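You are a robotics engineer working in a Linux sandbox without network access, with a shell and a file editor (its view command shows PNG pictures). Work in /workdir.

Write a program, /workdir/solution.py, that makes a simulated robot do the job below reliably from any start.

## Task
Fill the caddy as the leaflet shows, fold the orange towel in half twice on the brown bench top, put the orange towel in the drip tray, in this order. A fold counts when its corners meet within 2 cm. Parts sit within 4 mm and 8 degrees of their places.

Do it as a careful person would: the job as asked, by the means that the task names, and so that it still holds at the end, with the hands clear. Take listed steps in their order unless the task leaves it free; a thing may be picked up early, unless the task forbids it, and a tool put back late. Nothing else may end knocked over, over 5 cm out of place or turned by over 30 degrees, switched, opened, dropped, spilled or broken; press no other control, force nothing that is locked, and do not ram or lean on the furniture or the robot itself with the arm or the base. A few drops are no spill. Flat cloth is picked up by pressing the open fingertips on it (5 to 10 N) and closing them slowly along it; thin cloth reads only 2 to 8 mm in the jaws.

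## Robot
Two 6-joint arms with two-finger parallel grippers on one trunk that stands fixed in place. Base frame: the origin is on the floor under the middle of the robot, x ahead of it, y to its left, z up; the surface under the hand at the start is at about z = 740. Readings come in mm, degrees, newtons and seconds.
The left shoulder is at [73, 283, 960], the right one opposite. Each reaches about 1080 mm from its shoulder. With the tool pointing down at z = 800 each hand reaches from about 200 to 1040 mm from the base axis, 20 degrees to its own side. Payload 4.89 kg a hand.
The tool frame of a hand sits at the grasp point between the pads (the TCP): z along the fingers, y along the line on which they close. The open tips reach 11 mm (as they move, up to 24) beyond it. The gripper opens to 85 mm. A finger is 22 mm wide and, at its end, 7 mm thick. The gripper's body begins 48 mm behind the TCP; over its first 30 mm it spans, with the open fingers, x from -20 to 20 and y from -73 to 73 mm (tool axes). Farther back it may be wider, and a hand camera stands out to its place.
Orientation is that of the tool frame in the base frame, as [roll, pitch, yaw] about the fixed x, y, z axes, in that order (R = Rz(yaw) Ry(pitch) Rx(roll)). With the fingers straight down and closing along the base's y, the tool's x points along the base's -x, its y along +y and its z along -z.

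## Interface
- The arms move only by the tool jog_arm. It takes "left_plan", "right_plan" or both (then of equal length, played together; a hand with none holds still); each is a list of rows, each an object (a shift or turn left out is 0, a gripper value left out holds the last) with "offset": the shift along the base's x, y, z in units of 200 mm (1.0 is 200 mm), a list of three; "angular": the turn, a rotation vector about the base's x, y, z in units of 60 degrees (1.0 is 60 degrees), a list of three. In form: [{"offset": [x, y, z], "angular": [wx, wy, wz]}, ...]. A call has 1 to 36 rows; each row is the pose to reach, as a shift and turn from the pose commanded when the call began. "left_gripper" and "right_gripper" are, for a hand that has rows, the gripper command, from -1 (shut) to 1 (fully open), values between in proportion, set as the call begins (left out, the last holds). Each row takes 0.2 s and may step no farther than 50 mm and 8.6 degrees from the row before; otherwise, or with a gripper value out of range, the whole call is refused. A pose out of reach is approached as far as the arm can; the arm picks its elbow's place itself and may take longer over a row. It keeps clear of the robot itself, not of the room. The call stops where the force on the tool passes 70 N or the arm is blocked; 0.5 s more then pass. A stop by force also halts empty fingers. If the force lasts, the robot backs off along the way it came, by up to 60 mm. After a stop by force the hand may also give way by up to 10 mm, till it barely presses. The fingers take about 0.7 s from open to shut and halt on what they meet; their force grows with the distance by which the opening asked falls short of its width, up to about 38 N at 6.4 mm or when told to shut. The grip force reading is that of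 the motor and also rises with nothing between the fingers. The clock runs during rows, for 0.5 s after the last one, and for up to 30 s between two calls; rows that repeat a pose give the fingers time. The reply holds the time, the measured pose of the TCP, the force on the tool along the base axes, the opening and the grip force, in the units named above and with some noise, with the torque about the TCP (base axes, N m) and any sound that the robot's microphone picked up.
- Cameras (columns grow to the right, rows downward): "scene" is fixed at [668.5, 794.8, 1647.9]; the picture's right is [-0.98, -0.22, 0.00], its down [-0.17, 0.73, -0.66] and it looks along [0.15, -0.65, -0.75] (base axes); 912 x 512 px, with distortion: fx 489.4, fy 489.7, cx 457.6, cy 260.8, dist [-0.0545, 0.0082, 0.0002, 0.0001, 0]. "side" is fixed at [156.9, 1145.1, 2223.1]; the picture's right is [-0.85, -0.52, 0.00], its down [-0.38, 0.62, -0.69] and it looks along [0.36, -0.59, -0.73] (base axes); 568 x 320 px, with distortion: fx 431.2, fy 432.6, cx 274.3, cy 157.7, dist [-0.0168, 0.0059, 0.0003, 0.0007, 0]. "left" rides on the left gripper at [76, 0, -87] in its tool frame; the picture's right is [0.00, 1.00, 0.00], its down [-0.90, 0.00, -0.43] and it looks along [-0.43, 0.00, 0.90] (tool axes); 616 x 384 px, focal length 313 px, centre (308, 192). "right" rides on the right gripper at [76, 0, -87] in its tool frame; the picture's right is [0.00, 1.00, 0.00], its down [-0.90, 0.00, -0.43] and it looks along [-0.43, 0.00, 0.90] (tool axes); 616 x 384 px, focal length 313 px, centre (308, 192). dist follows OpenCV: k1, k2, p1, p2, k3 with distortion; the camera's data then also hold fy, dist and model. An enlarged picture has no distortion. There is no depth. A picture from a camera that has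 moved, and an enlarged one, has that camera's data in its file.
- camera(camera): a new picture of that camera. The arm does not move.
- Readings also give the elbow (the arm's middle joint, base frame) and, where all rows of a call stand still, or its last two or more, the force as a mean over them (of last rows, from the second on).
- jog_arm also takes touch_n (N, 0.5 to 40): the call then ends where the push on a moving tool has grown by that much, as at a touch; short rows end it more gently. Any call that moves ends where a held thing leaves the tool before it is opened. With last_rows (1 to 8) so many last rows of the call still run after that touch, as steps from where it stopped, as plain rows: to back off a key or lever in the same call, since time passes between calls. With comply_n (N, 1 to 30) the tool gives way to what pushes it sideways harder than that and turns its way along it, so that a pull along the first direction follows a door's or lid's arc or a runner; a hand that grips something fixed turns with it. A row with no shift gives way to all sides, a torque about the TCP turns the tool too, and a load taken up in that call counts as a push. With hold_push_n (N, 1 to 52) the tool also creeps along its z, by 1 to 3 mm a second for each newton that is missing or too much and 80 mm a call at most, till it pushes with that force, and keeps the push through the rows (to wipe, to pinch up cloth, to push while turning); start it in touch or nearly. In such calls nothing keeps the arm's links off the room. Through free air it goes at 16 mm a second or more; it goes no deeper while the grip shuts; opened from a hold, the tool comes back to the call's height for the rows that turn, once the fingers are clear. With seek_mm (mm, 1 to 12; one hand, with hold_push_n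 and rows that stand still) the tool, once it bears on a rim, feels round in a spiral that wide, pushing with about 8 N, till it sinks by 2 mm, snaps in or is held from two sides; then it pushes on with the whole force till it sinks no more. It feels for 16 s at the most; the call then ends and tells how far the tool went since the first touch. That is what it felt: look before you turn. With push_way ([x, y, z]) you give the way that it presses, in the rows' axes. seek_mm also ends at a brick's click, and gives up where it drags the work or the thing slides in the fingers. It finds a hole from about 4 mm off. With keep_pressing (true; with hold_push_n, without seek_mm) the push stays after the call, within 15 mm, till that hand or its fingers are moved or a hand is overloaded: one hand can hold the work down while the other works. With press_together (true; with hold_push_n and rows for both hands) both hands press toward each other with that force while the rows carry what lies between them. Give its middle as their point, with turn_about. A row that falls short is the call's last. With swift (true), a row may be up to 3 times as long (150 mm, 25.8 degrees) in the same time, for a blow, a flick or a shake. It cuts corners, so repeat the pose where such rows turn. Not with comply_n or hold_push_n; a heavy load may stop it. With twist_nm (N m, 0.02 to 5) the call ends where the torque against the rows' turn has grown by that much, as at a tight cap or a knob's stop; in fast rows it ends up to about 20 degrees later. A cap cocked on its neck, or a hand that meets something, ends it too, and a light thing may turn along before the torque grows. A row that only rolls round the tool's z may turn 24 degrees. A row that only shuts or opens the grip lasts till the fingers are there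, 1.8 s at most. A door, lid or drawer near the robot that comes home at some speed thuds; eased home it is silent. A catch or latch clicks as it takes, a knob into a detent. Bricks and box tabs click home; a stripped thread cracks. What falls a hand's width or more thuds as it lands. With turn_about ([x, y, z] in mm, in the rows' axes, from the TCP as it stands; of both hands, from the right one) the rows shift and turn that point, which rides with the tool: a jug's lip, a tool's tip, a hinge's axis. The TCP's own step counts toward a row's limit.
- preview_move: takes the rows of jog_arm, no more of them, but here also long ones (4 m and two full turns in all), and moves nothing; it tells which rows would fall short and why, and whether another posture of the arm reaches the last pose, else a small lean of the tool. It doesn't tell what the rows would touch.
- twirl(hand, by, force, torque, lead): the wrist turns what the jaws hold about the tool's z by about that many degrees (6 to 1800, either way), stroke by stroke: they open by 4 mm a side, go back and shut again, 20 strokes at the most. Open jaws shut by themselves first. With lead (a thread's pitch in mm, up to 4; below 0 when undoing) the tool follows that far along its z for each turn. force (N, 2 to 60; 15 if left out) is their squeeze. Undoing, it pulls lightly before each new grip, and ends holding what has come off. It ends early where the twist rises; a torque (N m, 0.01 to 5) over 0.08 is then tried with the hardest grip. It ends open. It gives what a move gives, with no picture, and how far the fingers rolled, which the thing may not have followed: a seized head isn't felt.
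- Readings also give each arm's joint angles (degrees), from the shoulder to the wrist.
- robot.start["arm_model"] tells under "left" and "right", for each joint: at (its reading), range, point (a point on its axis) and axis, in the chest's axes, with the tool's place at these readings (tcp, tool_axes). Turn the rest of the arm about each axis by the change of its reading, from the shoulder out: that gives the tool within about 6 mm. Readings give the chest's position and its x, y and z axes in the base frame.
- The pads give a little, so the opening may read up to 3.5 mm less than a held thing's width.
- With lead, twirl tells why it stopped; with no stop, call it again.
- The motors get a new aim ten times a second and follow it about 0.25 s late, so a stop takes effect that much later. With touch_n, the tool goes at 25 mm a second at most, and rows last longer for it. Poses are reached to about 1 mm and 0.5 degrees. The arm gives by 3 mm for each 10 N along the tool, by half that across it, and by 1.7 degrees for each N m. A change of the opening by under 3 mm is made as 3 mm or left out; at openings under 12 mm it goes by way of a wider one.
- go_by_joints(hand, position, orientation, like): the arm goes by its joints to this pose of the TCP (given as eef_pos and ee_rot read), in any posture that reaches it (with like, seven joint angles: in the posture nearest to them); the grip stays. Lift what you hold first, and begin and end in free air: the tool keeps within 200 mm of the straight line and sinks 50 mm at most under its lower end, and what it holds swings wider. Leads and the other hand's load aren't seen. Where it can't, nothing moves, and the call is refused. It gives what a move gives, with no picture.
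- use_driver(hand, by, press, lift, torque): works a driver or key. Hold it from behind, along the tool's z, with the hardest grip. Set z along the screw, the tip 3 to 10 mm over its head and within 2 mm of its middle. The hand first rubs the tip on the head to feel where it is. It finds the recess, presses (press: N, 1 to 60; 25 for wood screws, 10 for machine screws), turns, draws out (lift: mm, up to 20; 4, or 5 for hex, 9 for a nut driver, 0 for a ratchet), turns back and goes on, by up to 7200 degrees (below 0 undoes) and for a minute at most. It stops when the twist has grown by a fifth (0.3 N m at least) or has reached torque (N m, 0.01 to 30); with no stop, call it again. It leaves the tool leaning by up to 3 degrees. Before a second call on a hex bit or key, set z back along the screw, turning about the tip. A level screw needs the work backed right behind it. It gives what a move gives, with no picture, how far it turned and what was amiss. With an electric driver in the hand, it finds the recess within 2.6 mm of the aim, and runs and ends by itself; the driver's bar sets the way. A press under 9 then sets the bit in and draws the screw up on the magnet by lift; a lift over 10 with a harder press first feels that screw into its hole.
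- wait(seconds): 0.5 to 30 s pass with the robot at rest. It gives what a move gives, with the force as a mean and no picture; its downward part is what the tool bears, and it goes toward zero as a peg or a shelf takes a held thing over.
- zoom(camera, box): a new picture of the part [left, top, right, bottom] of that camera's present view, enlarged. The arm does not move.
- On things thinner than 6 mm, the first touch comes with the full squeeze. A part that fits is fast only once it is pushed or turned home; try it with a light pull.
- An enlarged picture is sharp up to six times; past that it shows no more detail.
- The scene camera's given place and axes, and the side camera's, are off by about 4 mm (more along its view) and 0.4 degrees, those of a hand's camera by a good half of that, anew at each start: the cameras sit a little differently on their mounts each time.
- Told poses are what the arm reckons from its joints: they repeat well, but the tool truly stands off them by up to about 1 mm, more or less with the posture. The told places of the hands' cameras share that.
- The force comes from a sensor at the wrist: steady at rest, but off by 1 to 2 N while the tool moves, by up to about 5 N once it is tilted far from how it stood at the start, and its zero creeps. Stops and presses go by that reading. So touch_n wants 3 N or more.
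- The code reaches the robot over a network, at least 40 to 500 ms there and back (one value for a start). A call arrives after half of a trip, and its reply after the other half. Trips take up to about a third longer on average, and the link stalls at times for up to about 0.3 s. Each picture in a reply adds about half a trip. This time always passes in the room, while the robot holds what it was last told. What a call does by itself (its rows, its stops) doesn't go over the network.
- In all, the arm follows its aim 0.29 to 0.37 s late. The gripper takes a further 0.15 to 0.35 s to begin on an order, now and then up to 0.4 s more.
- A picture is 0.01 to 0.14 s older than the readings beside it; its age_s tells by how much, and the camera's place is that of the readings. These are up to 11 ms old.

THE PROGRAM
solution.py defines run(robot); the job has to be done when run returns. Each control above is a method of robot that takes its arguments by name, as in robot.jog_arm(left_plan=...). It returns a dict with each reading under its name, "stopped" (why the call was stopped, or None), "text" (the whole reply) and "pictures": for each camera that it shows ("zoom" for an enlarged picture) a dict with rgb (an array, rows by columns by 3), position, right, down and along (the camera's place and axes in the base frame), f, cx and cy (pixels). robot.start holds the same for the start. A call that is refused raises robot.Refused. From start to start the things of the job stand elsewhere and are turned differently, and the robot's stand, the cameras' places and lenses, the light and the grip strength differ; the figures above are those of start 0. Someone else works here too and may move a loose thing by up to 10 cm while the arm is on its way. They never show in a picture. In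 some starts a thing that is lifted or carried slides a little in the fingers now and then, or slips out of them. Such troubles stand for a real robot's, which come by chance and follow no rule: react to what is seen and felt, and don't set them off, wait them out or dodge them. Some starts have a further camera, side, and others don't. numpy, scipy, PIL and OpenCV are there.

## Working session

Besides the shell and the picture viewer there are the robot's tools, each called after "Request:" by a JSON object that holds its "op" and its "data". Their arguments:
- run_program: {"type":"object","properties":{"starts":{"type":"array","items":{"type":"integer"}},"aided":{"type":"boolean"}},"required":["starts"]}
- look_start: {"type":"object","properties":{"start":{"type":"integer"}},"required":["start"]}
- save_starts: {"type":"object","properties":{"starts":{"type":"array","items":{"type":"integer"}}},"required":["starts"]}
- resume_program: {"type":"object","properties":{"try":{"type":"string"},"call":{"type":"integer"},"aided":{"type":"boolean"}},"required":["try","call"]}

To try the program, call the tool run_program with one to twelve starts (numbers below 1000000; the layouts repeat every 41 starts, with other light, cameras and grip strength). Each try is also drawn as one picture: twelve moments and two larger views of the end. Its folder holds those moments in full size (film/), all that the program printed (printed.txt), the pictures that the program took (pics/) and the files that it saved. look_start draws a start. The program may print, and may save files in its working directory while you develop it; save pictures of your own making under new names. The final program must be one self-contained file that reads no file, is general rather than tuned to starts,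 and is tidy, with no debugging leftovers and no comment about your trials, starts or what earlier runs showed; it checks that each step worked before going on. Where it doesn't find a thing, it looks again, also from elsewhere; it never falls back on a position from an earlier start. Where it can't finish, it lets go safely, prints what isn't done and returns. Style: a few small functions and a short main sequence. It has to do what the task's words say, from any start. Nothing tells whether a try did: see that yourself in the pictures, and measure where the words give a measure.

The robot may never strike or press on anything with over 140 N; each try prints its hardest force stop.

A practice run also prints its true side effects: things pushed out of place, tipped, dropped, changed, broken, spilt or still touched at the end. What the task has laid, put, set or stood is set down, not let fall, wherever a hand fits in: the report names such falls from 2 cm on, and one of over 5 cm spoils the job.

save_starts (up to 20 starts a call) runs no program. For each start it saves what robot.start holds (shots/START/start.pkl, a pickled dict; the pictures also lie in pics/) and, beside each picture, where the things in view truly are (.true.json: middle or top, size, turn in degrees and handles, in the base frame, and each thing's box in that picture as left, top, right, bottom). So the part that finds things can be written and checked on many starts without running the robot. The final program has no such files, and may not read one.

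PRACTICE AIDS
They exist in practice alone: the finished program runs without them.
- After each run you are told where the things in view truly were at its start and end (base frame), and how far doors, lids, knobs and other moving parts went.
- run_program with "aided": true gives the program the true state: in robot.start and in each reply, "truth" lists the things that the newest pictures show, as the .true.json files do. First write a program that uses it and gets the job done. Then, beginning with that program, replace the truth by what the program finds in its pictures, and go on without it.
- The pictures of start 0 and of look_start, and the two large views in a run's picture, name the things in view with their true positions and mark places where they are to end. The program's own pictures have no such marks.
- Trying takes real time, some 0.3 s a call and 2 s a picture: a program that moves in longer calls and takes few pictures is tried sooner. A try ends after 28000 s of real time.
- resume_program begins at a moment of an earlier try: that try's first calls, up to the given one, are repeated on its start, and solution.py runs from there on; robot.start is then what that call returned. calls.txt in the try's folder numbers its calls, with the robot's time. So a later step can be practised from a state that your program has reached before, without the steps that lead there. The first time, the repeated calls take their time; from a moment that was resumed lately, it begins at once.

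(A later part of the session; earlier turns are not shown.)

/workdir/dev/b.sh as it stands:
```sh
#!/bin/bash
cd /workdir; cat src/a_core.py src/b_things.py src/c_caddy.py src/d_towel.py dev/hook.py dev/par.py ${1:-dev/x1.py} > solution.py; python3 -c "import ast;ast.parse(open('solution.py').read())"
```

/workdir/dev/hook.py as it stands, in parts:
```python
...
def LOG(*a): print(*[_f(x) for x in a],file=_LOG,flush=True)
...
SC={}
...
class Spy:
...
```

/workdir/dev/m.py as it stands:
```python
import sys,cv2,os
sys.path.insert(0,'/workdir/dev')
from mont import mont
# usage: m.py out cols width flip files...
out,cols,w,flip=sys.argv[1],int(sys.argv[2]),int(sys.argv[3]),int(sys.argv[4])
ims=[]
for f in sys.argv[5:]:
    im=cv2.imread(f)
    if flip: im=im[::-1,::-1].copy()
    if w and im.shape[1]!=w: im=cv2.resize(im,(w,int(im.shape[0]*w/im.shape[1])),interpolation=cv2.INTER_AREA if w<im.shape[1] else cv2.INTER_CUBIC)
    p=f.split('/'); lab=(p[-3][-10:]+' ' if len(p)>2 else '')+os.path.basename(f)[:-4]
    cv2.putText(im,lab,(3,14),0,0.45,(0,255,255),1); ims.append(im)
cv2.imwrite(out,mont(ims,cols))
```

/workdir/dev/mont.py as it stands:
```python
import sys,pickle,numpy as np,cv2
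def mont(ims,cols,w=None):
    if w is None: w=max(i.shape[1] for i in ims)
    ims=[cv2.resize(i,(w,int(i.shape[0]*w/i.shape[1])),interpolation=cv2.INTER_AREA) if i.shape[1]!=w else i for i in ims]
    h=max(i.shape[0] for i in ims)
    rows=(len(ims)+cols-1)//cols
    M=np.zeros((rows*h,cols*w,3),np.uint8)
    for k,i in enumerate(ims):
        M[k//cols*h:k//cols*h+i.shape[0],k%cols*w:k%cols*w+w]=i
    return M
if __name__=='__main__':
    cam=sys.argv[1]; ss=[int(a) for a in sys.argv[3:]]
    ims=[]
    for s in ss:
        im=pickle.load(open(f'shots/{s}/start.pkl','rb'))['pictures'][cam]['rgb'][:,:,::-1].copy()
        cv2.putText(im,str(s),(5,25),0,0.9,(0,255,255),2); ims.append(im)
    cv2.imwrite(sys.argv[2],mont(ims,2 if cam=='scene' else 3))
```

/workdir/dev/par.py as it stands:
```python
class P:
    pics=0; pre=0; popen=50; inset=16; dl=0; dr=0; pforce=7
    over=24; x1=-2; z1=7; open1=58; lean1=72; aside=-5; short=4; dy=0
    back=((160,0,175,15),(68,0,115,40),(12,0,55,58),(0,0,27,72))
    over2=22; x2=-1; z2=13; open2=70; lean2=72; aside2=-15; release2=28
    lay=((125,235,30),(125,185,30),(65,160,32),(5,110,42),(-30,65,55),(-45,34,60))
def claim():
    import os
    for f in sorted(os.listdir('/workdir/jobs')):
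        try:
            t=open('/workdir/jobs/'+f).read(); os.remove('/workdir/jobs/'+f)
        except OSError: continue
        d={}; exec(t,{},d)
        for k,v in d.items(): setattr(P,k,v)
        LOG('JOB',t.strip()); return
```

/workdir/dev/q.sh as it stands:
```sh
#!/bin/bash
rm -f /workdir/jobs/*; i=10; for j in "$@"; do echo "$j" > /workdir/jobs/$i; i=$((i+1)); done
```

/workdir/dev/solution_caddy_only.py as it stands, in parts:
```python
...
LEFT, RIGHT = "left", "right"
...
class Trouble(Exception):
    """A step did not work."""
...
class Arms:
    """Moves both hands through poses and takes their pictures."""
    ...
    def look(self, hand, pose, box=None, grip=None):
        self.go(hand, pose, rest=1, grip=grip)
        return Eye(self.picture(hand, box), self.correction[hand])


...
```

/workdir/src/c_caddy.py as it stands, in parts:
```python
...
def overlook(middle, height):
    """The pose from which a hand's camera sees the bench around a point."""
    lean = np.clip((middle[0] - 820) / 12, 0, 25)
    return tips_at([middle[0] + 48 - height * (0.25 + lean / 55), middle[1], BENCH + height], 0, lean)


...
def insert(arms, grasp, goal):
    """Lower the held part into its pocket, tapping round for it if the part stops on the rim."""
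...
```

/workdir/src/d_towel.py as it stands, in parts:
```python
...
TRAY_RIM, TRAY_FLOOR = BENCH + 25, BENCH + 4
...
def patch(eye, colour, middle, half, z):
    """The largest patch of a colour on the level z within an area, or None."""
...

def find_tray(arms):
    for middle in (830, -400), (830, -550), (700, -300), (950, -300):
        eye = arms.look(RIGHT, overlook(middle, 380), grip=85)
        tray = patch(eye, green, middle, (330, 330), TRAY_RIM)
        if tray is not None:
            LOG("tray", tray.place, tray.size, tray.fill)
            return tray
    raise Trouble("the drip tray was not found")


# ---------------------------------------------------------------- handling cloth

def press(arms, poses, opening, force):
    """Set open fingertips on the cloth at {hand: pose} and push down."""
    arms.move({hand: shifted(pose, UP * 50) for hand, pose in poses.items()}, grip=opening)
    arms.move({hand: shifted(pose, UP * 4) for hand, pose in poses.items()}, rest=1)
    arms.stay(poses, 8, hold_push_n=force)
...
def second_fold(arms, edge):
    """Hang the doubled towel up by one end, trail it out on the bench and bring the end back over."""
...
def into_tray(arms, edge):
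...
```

Request:
{"op": "run_program", "data": {"starts": [3,4,6,7,8,10], "aided": true}}

```text
start 3: the program ran to its end; ended at 203 s after 86 calls; force stops 0; side effects: none; picture: runs/054_start3/film.png
truly, at the start (base frame, mm): mains filter middle [1014.0, 225.0, 767.0], turned -74.0 degrees; grease tub middle [875.0, 498.0, 759.0], turned -72.0 degrees; blanking cap middle [872.0, 220.0, 750.0], turned -103.0 degrees; door catch middle [935.0, 240.0, 754.0], turned -97.0 degrees; sealed bearing middle [849.0, 332.0, 747.0], turned -89.0 degrees; thermostat middle [1054.0, 509.0, 755.0], turned -103.0 degrees; tape reel middle [951.0, 389.0, 748.0], turned -46.0 degrees; motor brush middle [843.0, 426.0, 754.0], turned -60.0 degrees; orange towel middle [805.0, -15.0, 744.0], its own corners [[671.0, -225.0, 743.0], [944.0, -225.0, 743.0], [953.0, 192.0, 743.0], [657.0, 194.0, 744.0]], 99% lying open; brown bench top top [960.0, 0.0, 740.0], turned -90.0 degrees; drip top [890.0, -392.0, 744.0], turned -112.0 degrees; spares caddy middle [710.0, 370.0, 748.0], turned -90.0 degrees; drip tray middle [890.0, -392.0, 752.0], turned -112.0 degrees
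truly, at the end (base frame, mm): mains filter middle [1014.0, 225.0, 767.0], turned -74.0 degrees; grease tub middle [875.0, 498.0, 759.0], turned -72.0 degrees; blanking cap middle [872.0, 220.0, 750.0], turned -103.0 degrees; door catch middle [935.0, 240.0, 754.0], turned -97.0 degrees; sealed bearing middle [849.0, 332.0, 747.0], turned -89.0 degrees; thermostat middle [1054.0, 509.0, 755.0], turned -103.0 degrees; tape reel middle [951.0, 389.0, 748.0], turned -46.0 degrees; motor brush middle [843.0, 426.0, 754.0], turned -60.0 degrees; orange towel middle [910.0, -416.0, 757.0], its own corners [[787.0, -442.0, 747.0], [787.0, -435.0, 753.0], [791.0, -429.0, 759.0], [800.0, -439.0, 766.0]], 27% lying open; brown bench top top [960.0, 0.0, 740.0], turned -90.0 degrees; drip top [890.0, -392.0, 744.0], turned -112.0 degrees; drip tray middle [890.0, -392.0, 752.0], turned -112.0 degrees; spares caddy middle [710.0, 370.0, 748.0], turned -90.0 degrees

start 4: the program ran to its end; ended at 180 s after 86 calls; force stops 0; side effects: none; picture: runs/054_start4/film.png
truly, at the start (base frame, mm): mains filter middle [936.0, 238.0, 767.0], turned -91.0 degrees; grease tub middle [864.0, 482.0, 759.0], turned -101.0 degrees; blanking cap middle [866.0, 253.0, 750.0], turned -61.0 degrees; door catch middle [966.0, 295.0, 754.0], turned -83.0 degrees; sealed bearing middle [841.0, 338.0, 747.0], turned -80.0 degrees; thermostat middle [924.0, 496.0, 755.0], turned -91.0 degrees; tape reel middle [945.0, 386.0, 748.0], turned -63.0 degrees; motor brush middle [873.0, 420.0, 754.0], turned -85.0 degrees; orange towel middle [805.0, -15.0, 744.0], its own corners [[671.0, -225.0, 743.0], [944.0, -225.0, 743.0], [953.0, 192.0, 743.0], [657.0,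 194.0, 744.0]], 99% lying open; brown bench top top [960.0, 0.0, 740.0], turned -90.0 degrees; drip top [890.0, -401.0, 744.0], turned -64.0 degrees; spares caddy middle [710.0, 370.0, 748.0], turned -90.0 degrees
truly, at the end (base frame, mm): mains filter middle [936.0, 238.0, 767.0], turned -91.0 degrees; grease tub middle [864.0, 482.0, 759.0], turned -101.0 degrees; blanking cap middle [866.0, 253.0, 750.0], turned -61.0 degrees; door catch middle [966.0, 295.0, 754.0], turned -83.0 degrees; sealed bearing middle [841.0, 338.0, 747.0], turned -80.0 degrees; thermostat middle [924.0, 496.0, 755.0], turned -91.0 degrees; tape reel middle [945.0, 386.0, 748.0], turned -63.0 degrees; motor brush middle [873.0, 420.0, 754.0], turned -85.0 degrees; orange towel middle [915.0, -393.0, 756.0], its own corners [[852.0, -501.0, 747.0], [842.0, -493.0, 753.0], [844.0, -488.0, 759.0], [859.0, -490.0, 766.0]], 27% lying open; brown bench top top [960.0, 0.0, 740.0], turned -90.0 degrees; drip top [890.0, -401.0, 744.0], turned -64.0 degrees; drip tray middle [890.0, -401.0, 752.0], turned -64.0 degrees; spares caddy middle [710.0, 370.0, 748.0], turned -90.0 degrees

start 6: the program ran to its end; ended at 208 s after 86 calls; force stops 0; side effects: none; picture: runs/054_start6/film.png
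truly, at the start (base frame, mm): mains filter middle [953.0, 240.0, 767.0], turned -86.0 degrees; grease tub middle [858.0, 524.0, 759.0], turned -100.0 degrees; blanking cap middle [855.0, 265.0, 750.0], turned -56.0 degrees; door catch middle [961.0, 319.0, 754.0], turned -106.0 degrees; sealed bearing middle [844.0, 357.0, 747.0], turned -83.0 degrees; thermostat middle [937.0, 534.0, 755.0], turned -95.0 degrees; tape reel middle [919.0, 437.0, 748.0], turned -85.0 degrees; motor brush middle [897.0, 368.0, 754.0], turned -87.0 degrees; orange towel middle [805.0, -15.0, 744.0], its own corners [[671.0, -225.0, 743.0], [944.0, -225.0, 743.0], [953.0, 192.0, 743.0], [657.0, 194.0, 744.0]], 99% lying open; brown bench top top [960.0, 0.0, 740.0], turned -90.0 degrees; drip top [768.0, -381.0, 744.0], turned -96.0 degrees; spares caddy middle [710.0, 370.0, 748.0], turned -90.0 degrees; drip tray middle [768.0, -381.0, 752.0], turned -96.0 degrees
truly, at the end (base frame, mm): mains filter middle [953.0, 240.0, 767.0], turned -86.0 degrees; grease tub middle [858.0, 524.0, 759.0], turned -100.0 degrees; blanking cap middle [855.0, 265.0, 750.0], turned -56.0 degrees; door catch middle [961.0, 319.0, 754.0], turned -106.0 degrees; sealed bearing middle [844.0, 357.0, 747.0], turned -83.0 degrees; thermostat middle [937.0, 534.0, 755.0], turned -95.0 degrees; tape reel middle [919.0, 437.0, 748.0], turned -85.0 degrees; motor brush middle [897.0, 368.0, 754.0], turned -87.0 degrees; orange towel middle [803.0, -391.0, 757.0], its own corners [[699.0, -453.0, 747.0], [693.0, -446.0, 753.0], [692.0, -441.0, 759.0], [704.0, -451.0, 765.0]], 26% lying open; brown bench top top [960.0, 0.0, 740.0], turned -90.0 degrees; drip top [768.0, -381.0, 744.0], turned -96.0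 degrees; drip tray middle [768.0, -381.0, 752.0], turned -96.0 degrees; spares caddy middle [710.0, 370.0, 748.0], turned -90.0 degrees

start 7: the program ran to its end; ended at 190 s after 86 calls; force stops 0; side effects: none; picture: runs/054_start7/film.png
truly, at the start (base frame, mm): mains filter middle [905.0, 233.0, 767.0], turned -71.0 degrees; grease tub middle [854.0, 529.0, 759.0], turned -89.0 degrees; blanking cap middle [845.0, 227.0, 750.0], turned -70.0 degrees; door catch middle [953.0, 292.0, 754.0], turned -86.0 degrees; sealed bearing middle [847.0, 354.0, 747.0], turned -82.0 degrees; thermostat middle [998.0, 525.0, 755.0], turned -108.0 degrees; tape reel middle [930.0, 427.0, 748.0], turned -77.0 degrees; motor brush middle [854.0, 428.0, 754.0], turned -88.0 degrees; orange towel middle [805.0, -15.0, 744.0], its own corners [[671.0, -225.0, 743.0], [944.0, -225.0, 743.0], [953.0, 192.0, 743.0], [657.0, 194.0, 744.0]], 99% lying open; brown bench top top [960.0, 0.0, 740.0], turned -90.0 degrees; drip top [836.0, -435.0, 744.0], turned -82.0 degrees; spares caddy middle [710.0, 370.0, 748.0], turned -90.0 degrees
truly, at the end (base frame, mm): mains filter middle [905.0, 233.0, 767.0], turned -71.0 degrees; grease tub middle [854.0, 529.0, 759.0], turned -89.0 degrees; blanking cap middle [845.0, 227.0, 750.0], turned -70.0 degrees; door catch middle [953.0, 292.0, 754.0], turned -86.0 degrees; sealed bearing middle [847.0, 354.0, 747.0], turned -82.0 degrees; thermostat middle [998.0, 525.0, 755.0], turned -108.0 degrees; tape reel middle [930.0, 427.0, 748.0], turned -77.0 degrees; motor brush middle [854.0, 428.0, 754.0], turned -88.0 degrees; orange towel middle [869.0, -445.0, 756.0], its own corners [[775.0, -525.0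, 747.0], [771.0, -522.0, 753.0], [774.0, -519.0, 759.0], [788.0, -524.0, 766.0]], 26% lying open; brown bench top top [960.0, 0.0, 740.0], turned -90.0 degrees; drip top [836.0, -435.0, 744.0], turned -82.0 degrees; drip tray middle [836.0, -435.0, 752.0], turned -82.0 degrees; spares caddy middle [710.0, 370.0, 748.0], turned -90.0 degrees

start 8: the program ran to its end; ended at 208 s after 86 calls; force stops 0; side effects: none; picture: runs/054_start8/film.png
truly, at the start (base frame, mm): mains filter middle [976.0, 219.0, 767.0], turned -106.0 degrees; grease tub middle [868.0, 522.0, 759.0], turned -56.0 degrees; blanking cap middle [878.0, 275.0, 750.0], turned -87.0 degrees; door catch middle [932.0, 298.0, 754.0], turned -79.0 degrees; sealed bearing middle [854.0, 355.0, 747.0], turned -85.0 degrees; thermostat middle [1024.0, 514.0, 755.0], turned -110.0 degrees; tape reel middle [934.0, 428.0, 748.0], turned -99.0 degrees; motor brush middle [852.0, 450.0, 754.0], turned -103.0 degrees; orange towel middle [805.0, -15.0, 744.0], its own corners [[671.0, -225.0, 743.0], [944.0, -225.0, 743.0], [953.0, 192.0, 743.0], [657.0, 194.0, 744.0]], 99% lying open; brown bench top top [960.0, 0.0, 740.0], turned -90.0 degrees; drip top [796.0, -415.0, 744.0], turned -97.0 degrees; spares caddy middle [710.0, 370.0, 748.0], turned -90.0 degrees; drip tray middle [796.0, -415.0, 752.0], turned -97.0 degrees
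truly, at the end (base frame, mm): mains filter middle [976.0, 219.0, 767.0], turned -106.0 degrees; grease tub middle [868.0, 522.0, 759.0], turned -56.0 degrees; blanking cap middle [878.0, 275.0, 750.0], turned -87.0 degrees; door catch middle [932.0, 298.0, 754.0], turned -79.0 degrees; sealed bearing middle [854.0, 355.0, 747.0], turned -85.0 degrees; thermostat middle [1024.0, 514.0, 755.0], turned -110.0 degrees; tape reel middle [934.0, 428.0, 748.0], turned -99.0 degrees; motor brush middle [852.0, 450.0, 754.0], turned -103.0 degrees; orange towel middle [824.0, -426.0, 756.0], its own corners [[715.0, -483.0, 747.0], [711.0, -474.0, 753.0], [713.0, -469.0, 759.0], [721.0, -477.0, 765.0]], 27% lying open; brown bench top top [960.0, 0.0, 740.0], turned -90.0 degrees; drip top [796.0, -415.0, 744.0], turned -97.0 degrees; drip tray middle [796.0, -415.0, 752.0], turned -97.0 degrees; spares caddy middle [710.0, 370.0, 748.0], turned -90.0 degrees

start 10: the program ran to its end; ended at 180 s after 86 calls; force stops 0; side effects: none; picture: runs/054_start10/film.png
truly, at the start (base frame, mm): mains filter middle [848.0, 215.0, 767.0], turned -83.0 degrees; grease tub middle [836.0, 541.0, 759.0], turned -84.0 degrees; blanking cap middle [841.0, 268.0, 750.0], turned -47.0 degrees; door catch middle [930.0, 289.0, 754.0], turned -72.0 degrees; sealed bearing middle [862.0, 356.0, 747.0], turned -80.0 degrees; thermostat middle [1025.0, 510.0, 755.0], turned -77.0 degrees; tape reel middle [936.0, 386.0, 748.0], turned -85.0 degrees; motor brush middle [866.0, 446.0, 754.0], turned -81.0 degrees; orange towel middle [805.0, -15.0, 744.0], its own corners [[671.0, -225.0, 743.0], [944.0, -225.0, 743.0], [953.0, 192.0, 743.0], [657.0,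 194.0, 744.0]], 99% lying open; brown bench top top [960.0, 0.0, 740.0], turned -90.0 degrees; drip top [780.0, -415.0, 744.0], turned -104.0 degrees; spares caddy middle [710.0, 370.0, 748.0], turned -90.0 degrees; drip tray middle [780.0, -415.0, 752.0], turned -104.0 degrees
truly, at the end (base frame, mm): mains filter middle [848.0, 215.0, 767.0], turned -83.0 degrees; grease tub middle [836.0, 541.0, 759.0], turned -84.0 degrees; blanking cap middle [841.0, 268.0, 750.0], turned -47.0 degrees; door catch middle [930.0, 289.0, 754.0], turned -72.0 degrees; sealed bearing middle [862.0, 356.0, 747.0], turned -80.0 degrees; thermostat middle [1025.0, 510.0, 755.0], turned -77.0 degrees; tape reel middle [936.0, 386.0, 748.0], turned -85.0 degrees; motor brush middle [866.0, 446.0, 754.0], turned -81.0 degrees; orange towel middle [808.0, -429.0, 756.0], its own corners [[691.0, -470.0, 747.0], [689.0, -469.0, 753.0], [691.0, -462.0, 759.0], [705.0, -473.0, 766.0]], 26% lying open; brown bench top top [960.0, 0.0, 740.0], turned -90.0 degrees; drip top [780.0, -415.0, 744.0], turned -104.0 degrees; drip tray middle [780.0, -415.0, 752.0], turned -104.0 degrees; spares caddy middle [710.0, 370.0, 748.0], turned -90.0 degrees
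```

```bash
cd /workdir; python3 dev/ts.py
```

```text
054_start10 popen=47 
   p4.3 4.3 F1 1,-2 -3,-4 e562,-55,-1.1 t5.6 low 1,0 | F2 1,0 -6,8 5,2 (13) e604,-59,0.00 e566,-58,0.00 t9.6 | TR -2,1 -2,8 14,0 (18) top783
054_start4 popen=54 
   p4.9 4.9 F1 0,-1 -4,-3 e561,-50,-2.1 t5.6 low -3,10 | F2 -3,9 -3,14 0,8 (14) e601,-59,1.3 e565,-59,-0.32 t10.1 | TR -5,12 -1,15 11,7 (17) top783
054_start7 popen=50 
   p3.9 3.9 F1 -1,-2 -2,-3 e564,-49,-2.0 t5.3 low -1,3 | F2 -1,3 -7,9 4,2 (13) e612,-52,0.00 e568,-60,0.44 t8.7 | TR -4,4 0,6 13,-1 (17) top785
054_start3 popen=50 
   p5.0 4.3 F1 1,-2 -3,-2 e567,-50,-2.1 t5.3 low 0,6 | F2 -1,7 -13,20 -5,14 (24) e607,-53,0.00 e567,-58,-1.0 t9.2 | TR -3,6 -1,14 11,8 (14) top785
054_start8 popen=47 
   p4.3 4.1 F1 0,-2 -2,-3 e566,-49,-2.4 t4.9 low -2,7 | F2 -2,7 -5,16 -1,7 (17) e607,-52,0.00 e568,-58,0.00 t9.2 | TR -5,8 -4,14 5,7 (14) top785
054_start6 popen=54 
   p4.9 4.9 F1 -1,-2 -3,-3 e560,-54,-1.5 t5.7 low -1,6 | F2 -1,6 -5,13 -2,6 (14) e610,-56,0.00 e564,-58,0.00 t9.1 | TR -7,6 -8,11 5,2 (16) top782 traymoved [-11.8 4.6 -0.85]
```

```bash
cd /workdir; for s in 6 7 3; do tail -n 8 runs/054_start$s/log.txt; grep '^tray ' runs/054_start$s/log.txt; done; python3 dev/m.py v/a.png 3 440 0 $(for s in 3 4 6 7 8 10; do ls runs/054_start$s/pics/*zoom.png | tail -1; done)
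```

```text
end [564 -58 0.00]
take 9.1 [-2.5 1.3 -5.5]
   TRUE took [[570 -134 744] [570 -128 756] [571 -121 770] [575 -125 778]] top 778 spread 13.0
laid [-1.7 1.4 -4.4]
   TRUE down [[703 -447 764] [720 -451 782] [722 -442 795] [726 -447 804]] top 804 spread 23
open [-2.0 1.5 -4.4]
   TRUE tray [[699 -453 747] [693 -446 753] [692 -441 759] [704 -451 765]] top 782 spread 15.6
traymoved [-11.8 4.6 -0.85]
tray [780 -386 -5.1] [263 230] 0.95
end [568 -60 0.44]
take 8.7 [2.4 -0.80 -2.6]
   TRUE took [[570 -137 745] [570 -134 751] [566 -130 761] [576 -136 767]] top 768 spread 11.7
laid [2.1 -1.1 -2.4]
   TRUE down [[780 -522 768] [785 -520 777] [785 -517 794] [797 -522 794]] top 794 spread 17.0
open [1.8 0.00 -2.1]
   TRUE tray [[775 -525 747] [771 -522 753] [774 -519 759] [788 -524 766]] top 785 spread 17.1
traymoved [-1.00 4.8 0.33]
tray [837 -440 7.7] [287 228] 0.98
end [567 -58 -1.0]
take 9.2 [3.3 2.5 -3.4]
   TRUE took [[573 -147 743] [573 -140 750] [564 -129 758] [572 -134 768]] top 770 spread 20
laid [1.4 1.6 -3.7]
   TRUE down [[789 -438 757] [794 -433 765] [799 -433 792] [809 -441 799]] top 799 spread 20
open [1.2 1.1 -2.9]
   TRUE tray [[787 -442 747] [787 -435 753] [791 -429 759] [800 -439 766]] top 785 spread 13.6
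traymoved [3.5 -0.62 0.62]
tray [887 -391 -23] [288 228] 0.99
```

View /workdir/v/a.png

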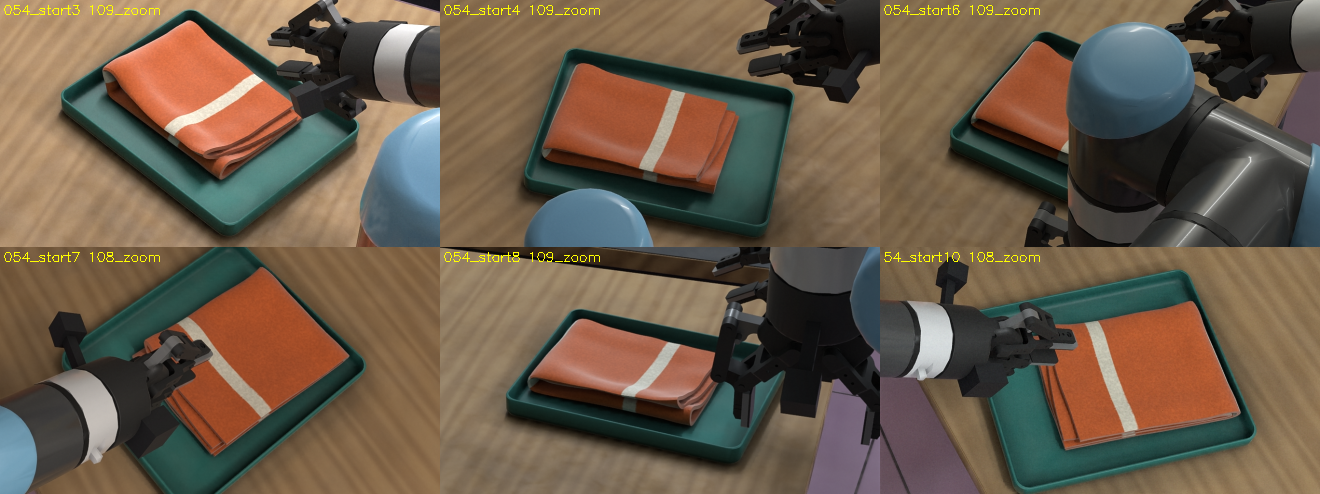

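```bash
cd /workdir; python3 - <<'E'
s=open('src/d_towel.py').read()
old=s[s.index('def find_tray'):s.index('# ---------------------------------------------------------------- handling cloth')]
new='''def find_tray(arms):
    middles = [(810, -400), (810, -550), (700, -300), (950, -300)]
    for _ in range(6):
        middle = middles.pop(0)
        tray = patch(arms.look(RIGHT, overlook(middle, 380), grip=85), green, middle, (330, 330), TRAY_RIM)
        if tray is not None:
            LOG("tray", tray.place, tray.size, tray.fill)
            if np.abs(np.sort(tray.size) - (230, 290)).max() < 8:
                return tray
            middles.insert(0, tray.place[:2] - (20, 0))
        if not middles:
            break
    raise Trouble("the drip tray was not found")


'''
s=s.replace(old,new)
open('src/d_towel.py','w').write(s)
E
cat > dev/x6.py <<'E'
def run(robot):
    claim(); arms=Arms(Spy(robot)); SC['on']=1
    L=open('/workdir/runs/'+P.src+'/log.txt').read().split('\n')
    arms.correction[LEFT]=np.array([l for l in L if l.startswith('calibrate')][0].split('[')[2].split()[:6],float)
    edge=float([l for l in L if l.startswith('edge')][0].split()[1])
    if P.stage<=2:
        LOG('@turned'); second_fold(arms,edge)
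    LOG('@fold2'); into_tray(arms,edge)
E
dev/b.sh dev/x6.py; sed -n '44,70p' runs/054_start7/calls.txt | tr '\n' ';'
```

```text
44 98.0 s jog_arm;45 102.3 s jog_arm;46 105.9 s jog_arm;47 106.1 s zoom;48 110.3 s jog_arm;49 113.4 s jog_arm;50 115.2 s jog_arm;51 115.4 s camera;52 120.7 s jog_arm;53 125.9 s jog_arm;54 127.1 s jog_arm;55 127.3 s zoom;56 131.6 s jog_arm;57 131.8 s camera;58 133.7 s jog_arm;59 135.3 s jog_arm;60 139.5 s jog_arm;61 141.9 s jog_arm;62 142.1 s camera;63 144.5 s jog_arm;64 145.7 s jog_arm;65 145.9 s zoom;66 149.1 s jog_arm;67 150.5 s jog_arm;68 152.9 s jog_arm;69 154.9 s jog_arm;70 156.6 s jog_arm;
```

```bash
cd /workdir; S="src='054_start7';stage=3"; dev/q.sh "$S;lean2=60" "$S;lean2=50;x2=2" "$S;lean2=60;lay=((125,235,30),(125,185,30),(65,160,32),(5,110,48),(-30,70,62),(-45,44,66))" "$S;lean2=60;lay=((125,235,5),(125,185,5),(65,160,15),(5,110,35),(-30,65,55),(-45,34,60))"
```

```text
(no output)
```

Request:
{"op": "resume_program", "data": {"try": "054_start7", "call": 60, "aided": true}}

```text
start 7: the program ran to its end; ended at 189 s after 26 calls; force stops 0; side effects: none; picture: runs/055_start7/film.png
truly, at the start (base frame, mm): mains filter middle [905.0, 233.0, 767.0], turned -71.0 degrees; grease tub middle [854.0, 529.0, 759.0], turned -89.0 degrees; blanking cap middle [845.0, 227.0, 750.0], turned -70.0 degrees; door catch middle [953.0, 292.0, 754.0], turned -86.0 degrees; sealed bearing middle [847.0, 354.0, 747.0], turned -82.0 degrees; thermostat middle [998.0, 525.0, 755.0], turned -108.0 degrees; tape reel middle [930.0, 427.0, 748.0], turned -77.0 degrees; motor brush middle [854.0, 428.0, 754.0], turned -88.0 degrees; orange towel middle [805.0, -15.0, 744.0], its own corners [[671.0,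 -225.0, 743.0], [944.0, -225.0, 743.0], [953.0, 192.0, 743.0], [657.0, 194.0, 744.0]], 99% lying open; brown bench top top [960.0, 0.0, 740.0], turned -90.0 degrees; drip top [836.0, -435.0, 744.0], turned -82.0 degrees; spares caddy middle [710.0, 370.0, 748.0], turned -90.0 degrees
truly, at the end (base frame, mm): mains filter middle [905.0, 233.0, 767.0], turned -71.0 degrees; grease tub middle [854.0, 529.0, 759.0], turned -89.0 degrees; blanking cap middle [845.0, 227.0, 750.0], turned -70.0 degrees; door catch middle [953.0, 292.0, 754.0], turned -86.0 degrees; sealed bearing middle [847.0, 354.0, 747.0], turned -82.0 degrees; thermostat middle [998.0, 525.0, 755.0], turned -108.0 degrees; tape reel middle [930.0, 427.0, 748.0], turned -77.0 degrees; motor brush middle [854.0, 428.0, 754.0], turned -88.0 degrees; orange towel middle [869.0, -445.0, 756.0], its own corners [[780.0, -524.0, 747.0], [771.0, -521.0, 752.0], [770.0, -518.0, 759.0], [787.0, -524.0, 765.0]], 26% lying open; brown bench top top [960.0, 0.0, 740.0], turned -90.0 degrees; drip top [836.0, -435.0, 744.0], turned -82.0 degrees; drip tray middle [836.0, -435.0, 752.0], turned -82.0 degrees; spares caddy middle [710.0, 370.0, 748.0], turned -90.0 degrees
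```

Request:
{"op": "resume_program", "data": {"try": "054_start7", "call": 60, "aided": true}}

```text
start 7: the program ran to its end; ended at 189 s after 26 calls; force stops 0; side effects: none; picture: runs/056_start7/film.png
truly, at the start (base frame, mm): mains filter middle [905.0, 233.0, 767.0], turned -71.0 degrees; grease tub middle [854.0, 529.0, 759.0], turned -89.0 degrees; blanking cap middle [845.0, 227.0, 750.0], turned -70.0 degrees; door catch middle [953.0, 292.0, 754.0], turned -86.0 degrees; sealed bearing middle [847.0, 354.0, 747.0], turned -82.0 degrees; thermostat middle [998.0, 525.0, 755.0], turned -108.0 degrees; tape reel middle [930.0, 427.0, 748.0], turned -77.0 degrees; motor brush middle [854.0, 428.0, 754.0], turned -88.0 degrees; orange towel middle [805.0, -15.0, 744.0], its own corners [[671.0, -225.0, 743.0], [944.0, -225.0, 743.0], [953.0, 192.0, 743.0], [657.0, 194.0, 744.0]], 99% lying open; brown bench top top [960.0, 0.0, 740.0], turned -90.0 degrees; drip top [836.0, -435.0, 744.0], turned -82.0 degrees; spares caddy middle [710.0, 370.0, 748.0], turned -90.0 degrees
truly, at the end (base frame, mm): mains filter middle [905.0, 233.0, 767.0], turned -71.0 degrees; grease tub middle [854.0, 529.0, 759.0], turned -89.0 degrees; blanking cap middle [845.0, 227.0, 750.0], turned -70.0 degrees; door catch middle [953.0, 292.0, 754.0], turned -86.0 degrees; sealed bearing middle [847.0, 354.0, 747.0], turned -82.0 degrees; thermostat middle [998.0, 525.0, 755.0], turned -108.0 degrees; tape reel middle [930.0, 427.0, 748.0], turned -77.0 degrees; motor brush middle [854.0, 428.0, 754.0], turned -88.0 degrees; orange towel middle [864.0, -449.0, 755.0], its own corners [[772.0, -526.0, 747.0], [762.0, -521.0, 752.0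], [762.0, -518.0, 758.0], [777.0, -525.0, 766.0]], 27% lying open; brown bench top top [960.0, 0.0, 740.0], turned -90.0 degrees; drip top [836.0, -435.0, 744.0], turned -82.0 degrees; drip tray middle [836.0, -435.0, 752.0], turned -82.0 degrees; spares caddy middle [710.0, 370.0, 748.0], turned -90.0 degrees
```

Request:
{"op": "resume_program", "data": {"try": "054_start7", "call": 60, "aided": true}}

```text
start 7: the program ran to its end; ended at 189 s after 26 calls; force stops 0; side effects: none; picture: runs/057_start7/film.png
truly, at the start (base frame, mm): mains filter middle [905.0, 233.0, 767.0], turned -71.0 degrees; grease tub middle [854.0, 529.0, 759.0], turned -89.0 degrees; blanking cap middle [845.0, 227.0, 750.0], turned -70.0 degrees; door catch middle [953.0, 292.0, 754.0], turned -86.0 degrees; sealed bearing middle [847.0, 354.0, 747.0], turned -82.0 degrees; thermostat middle [998.0, 525.0, 755.0], turned -108.0 degrees; tape reel middle [930.0, 427.0, 748.0], turned -77.0 degrees; motor brush middle [854.0, 428.0, 754.0], turned -88.0 degrees; orange towel middle [805.0, -15.0, 744.0], its own corners [[671.0, -225.0, 743.0], [944.0, -225.0, 743.0], [953.0, 192.0, 743.0], [657.0, 194.0, 744.0]], 99% lying open; brown bench top top [960.0, 0.0, 740.0], turned -90.0 degrees; drip top [836.0, -435.0, 744.0], turned -82.0 degrees; spares caddy middle [710.0, 370.0, 748.0], turned -90.0 degrees
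truly, at the end (base frame, mm): mains filter middle [905.0, 233.0, 767.0], turned -71.0 degrees; grease tub middle [854.0, 529.0, 759.0], turned -89.0 degrees; blanking cap middle [845.0, 227.0, 750.0], turned -70.0 degrees; door catch middle [953.0, 292.0, 754.0], turned -86.0 degrees; sealed bearing middle [847.0, 354.0, 747.0], turned -82.0 degrees; thermostat middle [998.0, 525.0, 755.0], turned -108.0 degrees; tape reel middle [930.0, 427.0, 748.0], turned -77.0 degrees; motor brush middle [854.0, 428.0, 754.0], turned -88.0 degrees; orange towel middle [868.0, -446.0, 756.0], its own corners [[777.0, -524.0, 747.0], [769.0, -520.0, 752.0], [768.0, -518.0, 759.0], [783.0, -523.0, 765.0]], 26% lying open; brown bench top top [960.0, 0.0, 740.0], turned -90.0 degrees; drip top [836.0, -435.0, 744.0], turned -82.0 degrees; drip tray middle [836.0, -435.0, 752.0], turned -82.0 degrees; spares caddy middle [710.0, 370.0, 748.0], turned -90.0 degrees
```

Request:
{"op": "resume_program", "data": {"try": "054_start7", "call": 60, "aided": true}}

```text
start 7: the program ran to its end; ended at 191 s after 26 calls; force stops 0; side effects: none; picture: runs/058_start7/film.png
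truly, at the start (base frame, mm): mains filter middle [905.0, 233.0, 767.0], turned -71.0 degrees; grease tub middle [854.0, 529.0, 759.0], turned -89.0 degrees; blanking cap middle [845.0, 227.0, 750.0], turned -70.0 degrees; door catch middle [953.0, 292.0, 754.0], turned -86.0 degrees; sealed bearing middle [847.0, 354.0, 747.0], turned -82.0 degrees; thermostat middle [998.0, 525.0, 755.0], turned -108.0 degrees; tape reel middle [930.0, 427.0, 748.0], turned -77.0 degrees; motor brush middle [854.0, 428.0, 754.0], turned -88.0 degrees; orange towel middle [805.0, -15.0, 744.0], its own corners [[671.0, -225.0, 743.0], [944.0, -225.0, 743.0], [953.0, 192.0, 743.0], [657.0, 194.0, 744.0]], 99% lying open; brown bench top top [960.0, 0.0, 740.0], turned -90.0 degrees; drip top [836.0, -435.0, 744.0], turned -82.0 degrees; spares caddy middle [710.0, 370.0, 748.0], turned -90.0 degrees
truly, at the end (base frame, mm): mains filter middle [905.0, 233.0, 767.0], turned -71.0 degrees; grease tub middle [854.0, 529.0, 759.0], turned -89.0 degrees; blanking cap middle [845.0, 227.0, 750.0], turned -70.0 degrees; door catch middle [953.0, 292.0, 754.0], turned -86.0 degrees; sealed bearing middle [847.0, 354.0, 747.0], turned -82.0 degrees; thermostat middle [998.0, 525.0, 755.0], turned -108.0 degrees; tape reel middle [930.0, 427.0, 748.0], turned -77.0 degrees; motor brush middle [854.0, 428.0, 754.0], turned -88.0 degrees; orange towel middle [868.0, -447.0, 757.0], its own corners [[775.0, -526.0, 747.0], [770.0, -523.0, 752.0], [773.0, -520.0, 759.0], [786.0, -526.0, 766.0]], 26% lying open; brown bench top top [960.0, 0.0, 740.0], turned -90.0 degrees; drip top [836.0, -435.0, 744.0], turned -82.0 degrees; drip tray middle [836.0, -435.0, 752.0], turned -82.0 degrees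; spares caddy middle [710.0, 370.0, 748.0], turned -90.0 degrees
```

```bash
cd /workdir; python3 dev/ts.py 055 056 057 058; grep -h 'TRUE took\|TRUE down' runs/05[5-8]*/log.txt
```

```text
055_start7 src='054_start7';stage=3;lean2=60 
   | F2 -1,3 -7,9 4,2 (13) e612,-52,0.00 e567,-58,0.35 t8.7 | TR -9,4 -9,7 7,-1 (18) top778
056_start7 src='054_start7';stage=3;lean2=50;x2=2 
   | F2 -1,3 -7,9 4,2 (13) e613,-52,0.00 e565,-60,0.36 t8.7 | TR -9,6 -9,9 5,0 (17) top780
057_start7 src='054_start7';stage=3;lean2=60;lay=((125,235,30),(125,185,30),(65,160,32),(5,110,48),(-30,70,62),(-45,44,66)) 
   | F2 -1,3 -7,9 4,2 (13) e612,-52,0.00 e569,-59,0.64 t8.7 | TR -7,5 -8,7 6,0 (16) top779
058_start7 src='054_start7';stage=3;lean2=60;lay=((125,235,5),(125,185,5),(65,160,15),(5,110,35),(-30,65,55),(-45,34,60)) 
   | F2 -1,3 -7,9 4,2 (13) e612,-52,0.00 e565,-61,0.36 t9.2 | TR -5,4 -1,6 11,-1 (16) top785
   TRUE took [[570 -135 746] [571 -132 752] [567 -130 762] [576 -136 768]] top 769 spread 10.8
   TRUE down [[784 -521 766] [789 -520 775] [785 -518 791] [796 -522 796]] top 796 spread 12.0
   TRUE took [[569 -135 753] [570 -132 759] [571 -129 773] [577 -135 778]] top 778 spread 8.5
   TRUE down [[775 -518 765] [781 -519 783] [786 -518 797] [793 -522 804]] top 804 spread 18.4
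   TRUE took [[571 -135 745] [571 -132 751] [567 -130 763] [576 -136 768]] top 768 spread 10.8
   TRUE down [[781 -519 771] [790 -520 783] [786 -518 799] [795 -522 805]] top 805 spread 14.3
   TRUE took [[568 -137 746] [569 -134 752] [566 -132 763] [575 -138 769]] top 770 spread 10.8
   TRUE down [[779 -522 766] [785 -521 773] [782 -519 793] [792 -524 797]] top 797 spread 13.2
```

```bash
cd /workdir; cat > dev/t2.py <<'E'
import sys,glob,re,numpy as np
def C(l): return np.array([float(x) for x in re.findall(r'-?\d+',l[l.index('[['):l.index(']]')])]).reshape(4,3)
for N in sys.argv[1:]:
  for d in sorted(glob.glob(f'/workdir/runs/{N}_*')):
    L=open(d+'/log.txt').read().split('\n'); i=[k for k,l in enumerate(L) if l.startswith('@turned')][0]
    out=[]
    for l in L[i:]:
        if 'TRUE' in l:
            c=C(l); tag=l.split()[1] if not l.split()[1].startswith('[') else ''
            s='%s %d,%d/%d,%d,%d'%(tag,*(c[0]-c[1])[:2],*(c[3]-c[2]))
            if not out or out[-1]!=s: out.append(s)
    print(d[-11:],' |'.join(out))
E
python3 dev/t2.py 054
```

```text
054_start10  3,0/4,-4,10 |took 3,0/5,-6,8 | -1,0/8,-7,-6 |down 0,0/10,-6,4 | -1,0/11,-6,7 | 0,-1/11,-6,7 |took -1,0/9,-5,6 |down -5,3/11,-8,2 |tray 2,-1/14,-11,7
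/054_start3  3,1/2,-5,8 |took 3,1/4,-5,7 | 0,-6/20,-9,-1 |down 1,-7/9,-7,8 | 1,-7/8,-6,6 |took 0,-7/8,-5,10 |down -5,-5/10,-8,7 |tray 0,-7/9,-10,7
/054_start4  2,0/3,-6,9 |took 2,0/3,-6,5 | 3,-10/14,-5,-1 |down 3,-9/3,-6,5 | 3,-9/3,-6,6 | 3,-10/3,-7,6 |took 2,-8/2,-5,8 |down -5,-8/3,-2,8 |tray 10,-8/15,-2,7
/054_start6  1,-1/3,-4,10 |took 2,-1/3,-4,6 | 1,-6/18,-12,0 |down 2,-5/3,-8,4 | 1,-6/3,-7,6 | 2,-6/4,-7,7 |took 0,-6/4,-4,8 |down -17,4/4,-5,9 |tray 6,-7/12,-10,6
/054_start7  2,-2/3,-4,9 |took 2,-2/3,-7,8 | 1,-3/9,-7,-4 |down 0,-3/7,-6,4 | 1,-3/11,-7,7 | 1,-3/11,-7,8 |took 0,-3/10,-6,6 |down -5,-2/12,-5,0 |tray 4,-3/14,-5,7
/054_start8  2,0/3,-3,9 |took 2,0/4,-4,6 | 2,-7/19,-9,-3 |down 2,-7/3,-10,5 | 2,-7/4,-9,6 | 2,-8/2,-9,7 |took -1,-8/2,-6,11 |down -8,-5/3,-7,9 |tray 4,-9/8,-8,6
```

```bash
cd /workdir; S="src='054_start7';stage=3"; R="src='054_start4';stage=3"; dev/q.sh "$S;aside2=-30" "$S;aside2=-45" "$R;aside2=-30" "$R;aside2=-45"
```

```text
(no output)
```

Request:
{"op": "resume_program", "data": {"try": "054_start7", "call": 60, "aided": true}}

```text
start 7: the program ran to its end; ended at 191 s after 26 calls; force stops 0; side effects: none; picture: runs/059_start7/film.png
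truly, at the start (base frame, mm): mains filter middle [905.0, 233.0, 767.0], turned -71.0 degrees; grease tub middle [854.0, 529.0, 759.0], turned -89.0 degrees; blanking cap middle [845.0, 227.0, 750.0], turned -70.0 degrees; door catch middle [953.0, 292.0, 754.0], turned -86.0 degrees; sealed bearing middle [847.0, 354.0, 747.0], turned -82.0 degrees; thermostat middle [998.0, 525.0, 755.0], turned -108.0 degrees; tape reel middle [930.0, 427.0, 748.0], turned -77.0 degrees; motor brush middle [854.0, 428.0, 754.0], turned -88.0 degrees; orange towel middle [805.0, -15.0, 744.0], its own corners [[671.0, -225.0, 743.0], [944.0, -225.0, 743.0], [953.0, 192.0, 743.0], [657.0, 194.0, 744.0]], 99% lying open; brown bench top top [960.0, 0.0, 740.0], turned -90.0 degrees; drip top [836.0, -435.0, 744.0], turned -82.0 degrees; spares caddy middle [710.0, 370.0, 748.0], turned -90.0 degrees
truly, at the end (base frame, mm): mains filter middle [905.0, 233.0, 767.0], turned -71.0 degrees; grease tub middle [854.0, 529.0, 759.0], turned -89.0 degrees; blanking cap middle [845.0, 227.0, 750.0], turned -70.0 degrees; door catch middle [953.0, 292.0, 754.0], turned -86.0 degrees; sealed bearing middle [847.0, 354.0, 747.0], turned -82.0 degrees; thermostat middle [998.0, 525.0, 755.0], turned -108.0 degrees; tape reel middle [930.0, 427.0, 748.0], turned -77.0 degrees; motor brush middle [854.0, 428.0, 754.0], turned -88.0 degrees; orange towel middle [867.0, -450.0, 756.0], its own corners [[772.0, -528.0, 747.0], [766.0, -523.0, 752.0], [766.0, -521.0, 759.0], [786.0, -526.0, 766.0]], 26% lying open; brown bench top top [960.0, 0.0, 740.0], turned -90.0 degrees; drip top [836.0, -435.0, 744.0], turned -82.0 degrees; drip tray middle [836.0, -435.0, 752.0], turned -82.0 degrees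; spares caddy middle [710.0, 370.0, 748.0], turned -90.0 degrees
```

Request:
{"op": "resume_program", "data": {"try": "054_start7", "call": 60, "aided": true}}

```text
start 7: the program ran to its end; ended at 190 s after 26 calls; force stops 0; side effects: none; picture: runs/060_start7/film.png
truly, at the start (base frame, mm): mains filter middle [905.0, 233.0, 767.0], turned -71.0 degrees; grease tub middle [854.0, 529.0, 759.0], turned -89.0 degrees; blanking cap middle [845.0, 227.0, 750.0], turned -70.0 degrees; door catch middle [953.0, 292.0, 754.0], turned -86.0 degrees; sealed bearing middle [847.0, 354.0, 747.0], turned -82.0 degrees; thermostat middle [998.0, 525.0, 755.0], turned -108.0 degrees; tape reel middle [930.0, 427.0, 748.0], turned -77.0 degrees; motor brush middle [854.0, 428.0, 754.0], turned -88.0 degrees; orange towel middle [805.0, -15.0, 744.0], its own corners [[671.0, -225.0, 743.0], [944.0, -225.0, 743.0], [953.0, 192.0, 743.0], [657.0, 194.0, 744.0]], 99% lying open; brown bench top top [960.0, 0.0, 740.0], turned -90.0 degrees; drip top [836.0, -435.0, 744.0], turned -82.0 degrees; spares caddy middle [710.0, 370.0, 748.0], turned -90.0 degrees
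truly, at the end (base frame, mm): mains filter middle [905.0, 233.0, 767.0], turned -71.0 degrees; grease tub middle [854.0, 529.0, 759.0], turned -89.0 degrees; blanking cap middle [845.0, 227.0, 750.0], turned -70.0 degrees; door catch middle [953.0, 292.0, 754.0], turned -86.0 degrees; sealed bearing middle [847.0, 354.0, 747.0], turned -82.0 degrees; thermostat middle [998.0, 525.0, 755.0], turned -108.0 degrees; tape reel middle [930.0, 427.0, 748.0], turned -77.0 degrees; motor brush middle [854.0, 428.0, 754.0], turned -88.0 degrees; orange towel middle [871.0, -454.0, 757.0], its own corners [[774.0, -528.0, 747.0], [773.0, -523.0, 753.0], [770.0, -521.0, 759.0], [788.0, -528.0, 766.0]], 26% lying open; brown bench top top [960.0, 0.0, 740.0], turned -90.0 degrees; drip top [836.0, -435.0, 744.0], turned -82.0 degrees; drip tray middle [836.0, -435.0, 752.0], turned -82.0 degrees; spares caddy middle [710.0, 370.0, 748.0], turned -90.0 degrees
```

Request:
{"op": "resume_program", "data": {"try": "054_start4", "call": 60, "aided": true}}

```text
start 4: the program ran to its end; ended at 179 s after 26 calls; force stops 0; side effects: none; picture: runs/061_start4/film.png
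truly, at the start (base frame, mm): mains filter middle [936.0, 238.0, 767.0], turned -91.0 degrees; grease tub middle [864.0, 482.0, 759.0], turned -101.0 degrees; blanking cap middle [866.0, 253.0, 750.0], turned -61.0 degrees; door catch middle [966.0, 295.0, 754.0], turned -83.0 degrees; sealed bearing middle [841.0, 338.0, 747.0], turned -80.0 degrees; thermostat middle [924.0, 496.0, 755.0], turned -91.0 degrees; tape reel middle [945.0, 386.0, 748.0], turned -63.0 degrees; motor brush middle [873.0, 420.0, 754.0], turned -85.0 degrees; orange towel middle [805.0, -15.0, 744.0], its own corners [[671.0, -225.0, 743.0], [944.0, -225.0, 743.0], [953.0, 192.0, 743.0], [657.0, 194.0, 744.0]], 99% lying open; brown bench top top [960.0, 0.0, 740.0], turned -90.0 degrees; drip top [890.0, -401.0, 744.0], turned -64.0 degrees; spares caddy middle [710.0, 370.0, 748.0], turned -90.0 degrees
truly, at the end (base frame, mm): mains filter middle [936.0, 238.0, 767.0], turned -91.0 degrees; grease tub middle [864.0, 482.0, 759.0], turned -101.0 degrees; blanking cap middle [866.0, 253.0, 750.0], turned -61.0 degrees; door catch middle [966.0, 295.0, 754.0], turned -83.0 degrees; sealed bearing middle [841.0, 338.0, 747.0], turned -80.0 degrees; thermostat middle [924.0, 496.0, 755.0], turned -91.0 degrees; tape reel middle [945.0, 386.0, 748.0], turned -63.0 degrees; motor brush middle [873.0, 420.0, 754.0], turned -85.0 degrees; orange towel middle [919.0, -399.0, 756.0], its own corners [[850.0, -504.0, 747.0], [839.0, -495.0, 753.0], [844.0, -488.0, 759.0], [859.0, -493.0, 766.0]], 27% lying open; brown bench top top [960.0, 0.0, 740.0], turned -90.0 degrees; drip top [890.0, -401.0, 744.0], turned -64.0 degrees; drip tray middle [890.0, -401.0, 752.0], turned -64.0 degrees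; spares caddy middle [710.0, 370.0, 748.0], turned -90.0 degrees
```

Request:
{"op": "resume_program", "data": {"try": "054_start4", "call": 60, "aided": true}}

```text
start 4: the program ran to its end; ended at 180 s after 26 calls; force stops 0; side effects: none; picture: runs/062_start4/film.png
truly, at the start (base frame, mm): mains filter middle [936.0, 238.0, 767.0], turned -91.0 degrees; grease tub middle [864.0, 482.0, 759.0], turned -101.0 degrees; blanking cap middle [866.0, 253.0, 750.0], turned -61.0 degrees; door catch middle [966.0, 295.0, 754.0], turned -83.0 degrees; sealed bearing middle [841.0, 338.0, 747.0], turned -80.0 degrees; thermostat middle [924.0, 496.0, 755.0], turned -91.0 degrees; tape reel middle [945.0, 386.0, 748.0], turned -63.0 degrees; motor brush middle [873.0, 420.0, 754.0], turned -85.0 degrees; orange towel middle [805.0, -15.0, 744.0], its own corners [[671.0, -225.0, 743.0], [944.0, -225.0, 743.0], [953.0, 192.0, 743.0], [657.0, 194.0, 744.0]], 99% lying open; brown bench top top [960.0, 0.0, 740.0], turned -90.0 degrees; drip top [890.0, -401.0, 744.0], turned -64.0 degrees; spares caddy middle [710.0, 370.0, 748.0], turned -90.0 degrees
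truly, at the end (base frame, mm): mains filter middle [936.0, 238.0, 767.0], turned -91.0 degrees; grease tub middle [864.0, 482.0, 759.0], turned -101.0 degrees; blanking cap middle [866.0, 253.0, 750.0], turned -61.0 degrees; door catch middle [966.0, 295.0, 754.0], turned -83.0 degrees; sealed bearing middle [841.0, 338.0, 747.0], turned -80.0 degrees; thermostat middle [924.0, 496.0, 755.0], turned -91.0 degrees; tape reel middle [945.0, 386.0, 748.0], turned -63.0 degrees; motor brush middle [873.0, 420.0, 754.0], turned -85.0 degrees; orange towel middle [923.0, -403.0, 758.0], its own corners [[845.0, -502.0, 747.0], [838.0, -493.0, 753.0], [842.0, -489.0, 759.0], [859.0, -494.0, 766.0]], 26% lying open; brown bench top top [960.0, 0.0, 740.0], turned -90.0 degrees; drip top [890.0, -401.0, 744.0], turned -64.0 degrees; drip tray middle [890.0, -401.0, 752.0], turned -64.0 degrees; spares caddy middle [710.0, 370.0, 748.0], turned -90.0 degrees
```

```bash
cd /workdir; python3 dev/ts.py 059 060 061 062; python3 dev/m.py v/a.png 4 330 0 $(for d in runs/059* runs/06[0-2]*; do ls $d/pics/*zoom.png | tail -1; done)
```

```text
059_start7 src='054_start7';stage=3;aside2=-30 
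   | F2 -1,3 -7,9 4,2 (13) e612,-52,0.00 e565,-61,0.39 t8.7 | TR -5,6 -5,8 14,0 (21) top782
060_start7 src='054_start7';stage=3;aside2=-45 
   | F2 -1,3 -7,9 4,2 (13) e612,-51,0.00 e566,-61,0.71 t8.7 | TR 0,5 -3,7 14,-2 (19) top779
061_start4 src='054_start4';stage=3;aside2=-30 
   | F2 -3,9 -3,14 0,8 (14) e602,-58,1.1 e564,-59,-0.67 t10.1 | TR -6,13 2,17 13,6 (20) top784
062_start4 src='054_start4';stage=3;aside2=-45 
   | F2 -3,9 -3,14 0,8 (14) e601,-59,1.4 e564,-58,-0.67 t9.5 | TR -2,11 3,13 16,1 (21) top779
```

View /workdir/v/a.png

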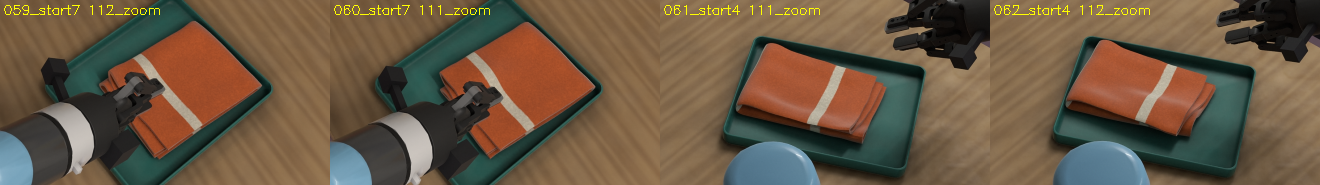

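```bash
cd /workdir; S="src='054_start7';stage=3"; R="src='054_start4';stage=3"; A="lay=((125,235,30),(125,185,30),(65,160,45),(5,115,62),(-30,80,72),(-45,58,74))"; B="aside2=8"; dev/q.sh "$S;$A" "$S;$B" "$R;$A" "$R;$B"
```

```text
(no output)
```

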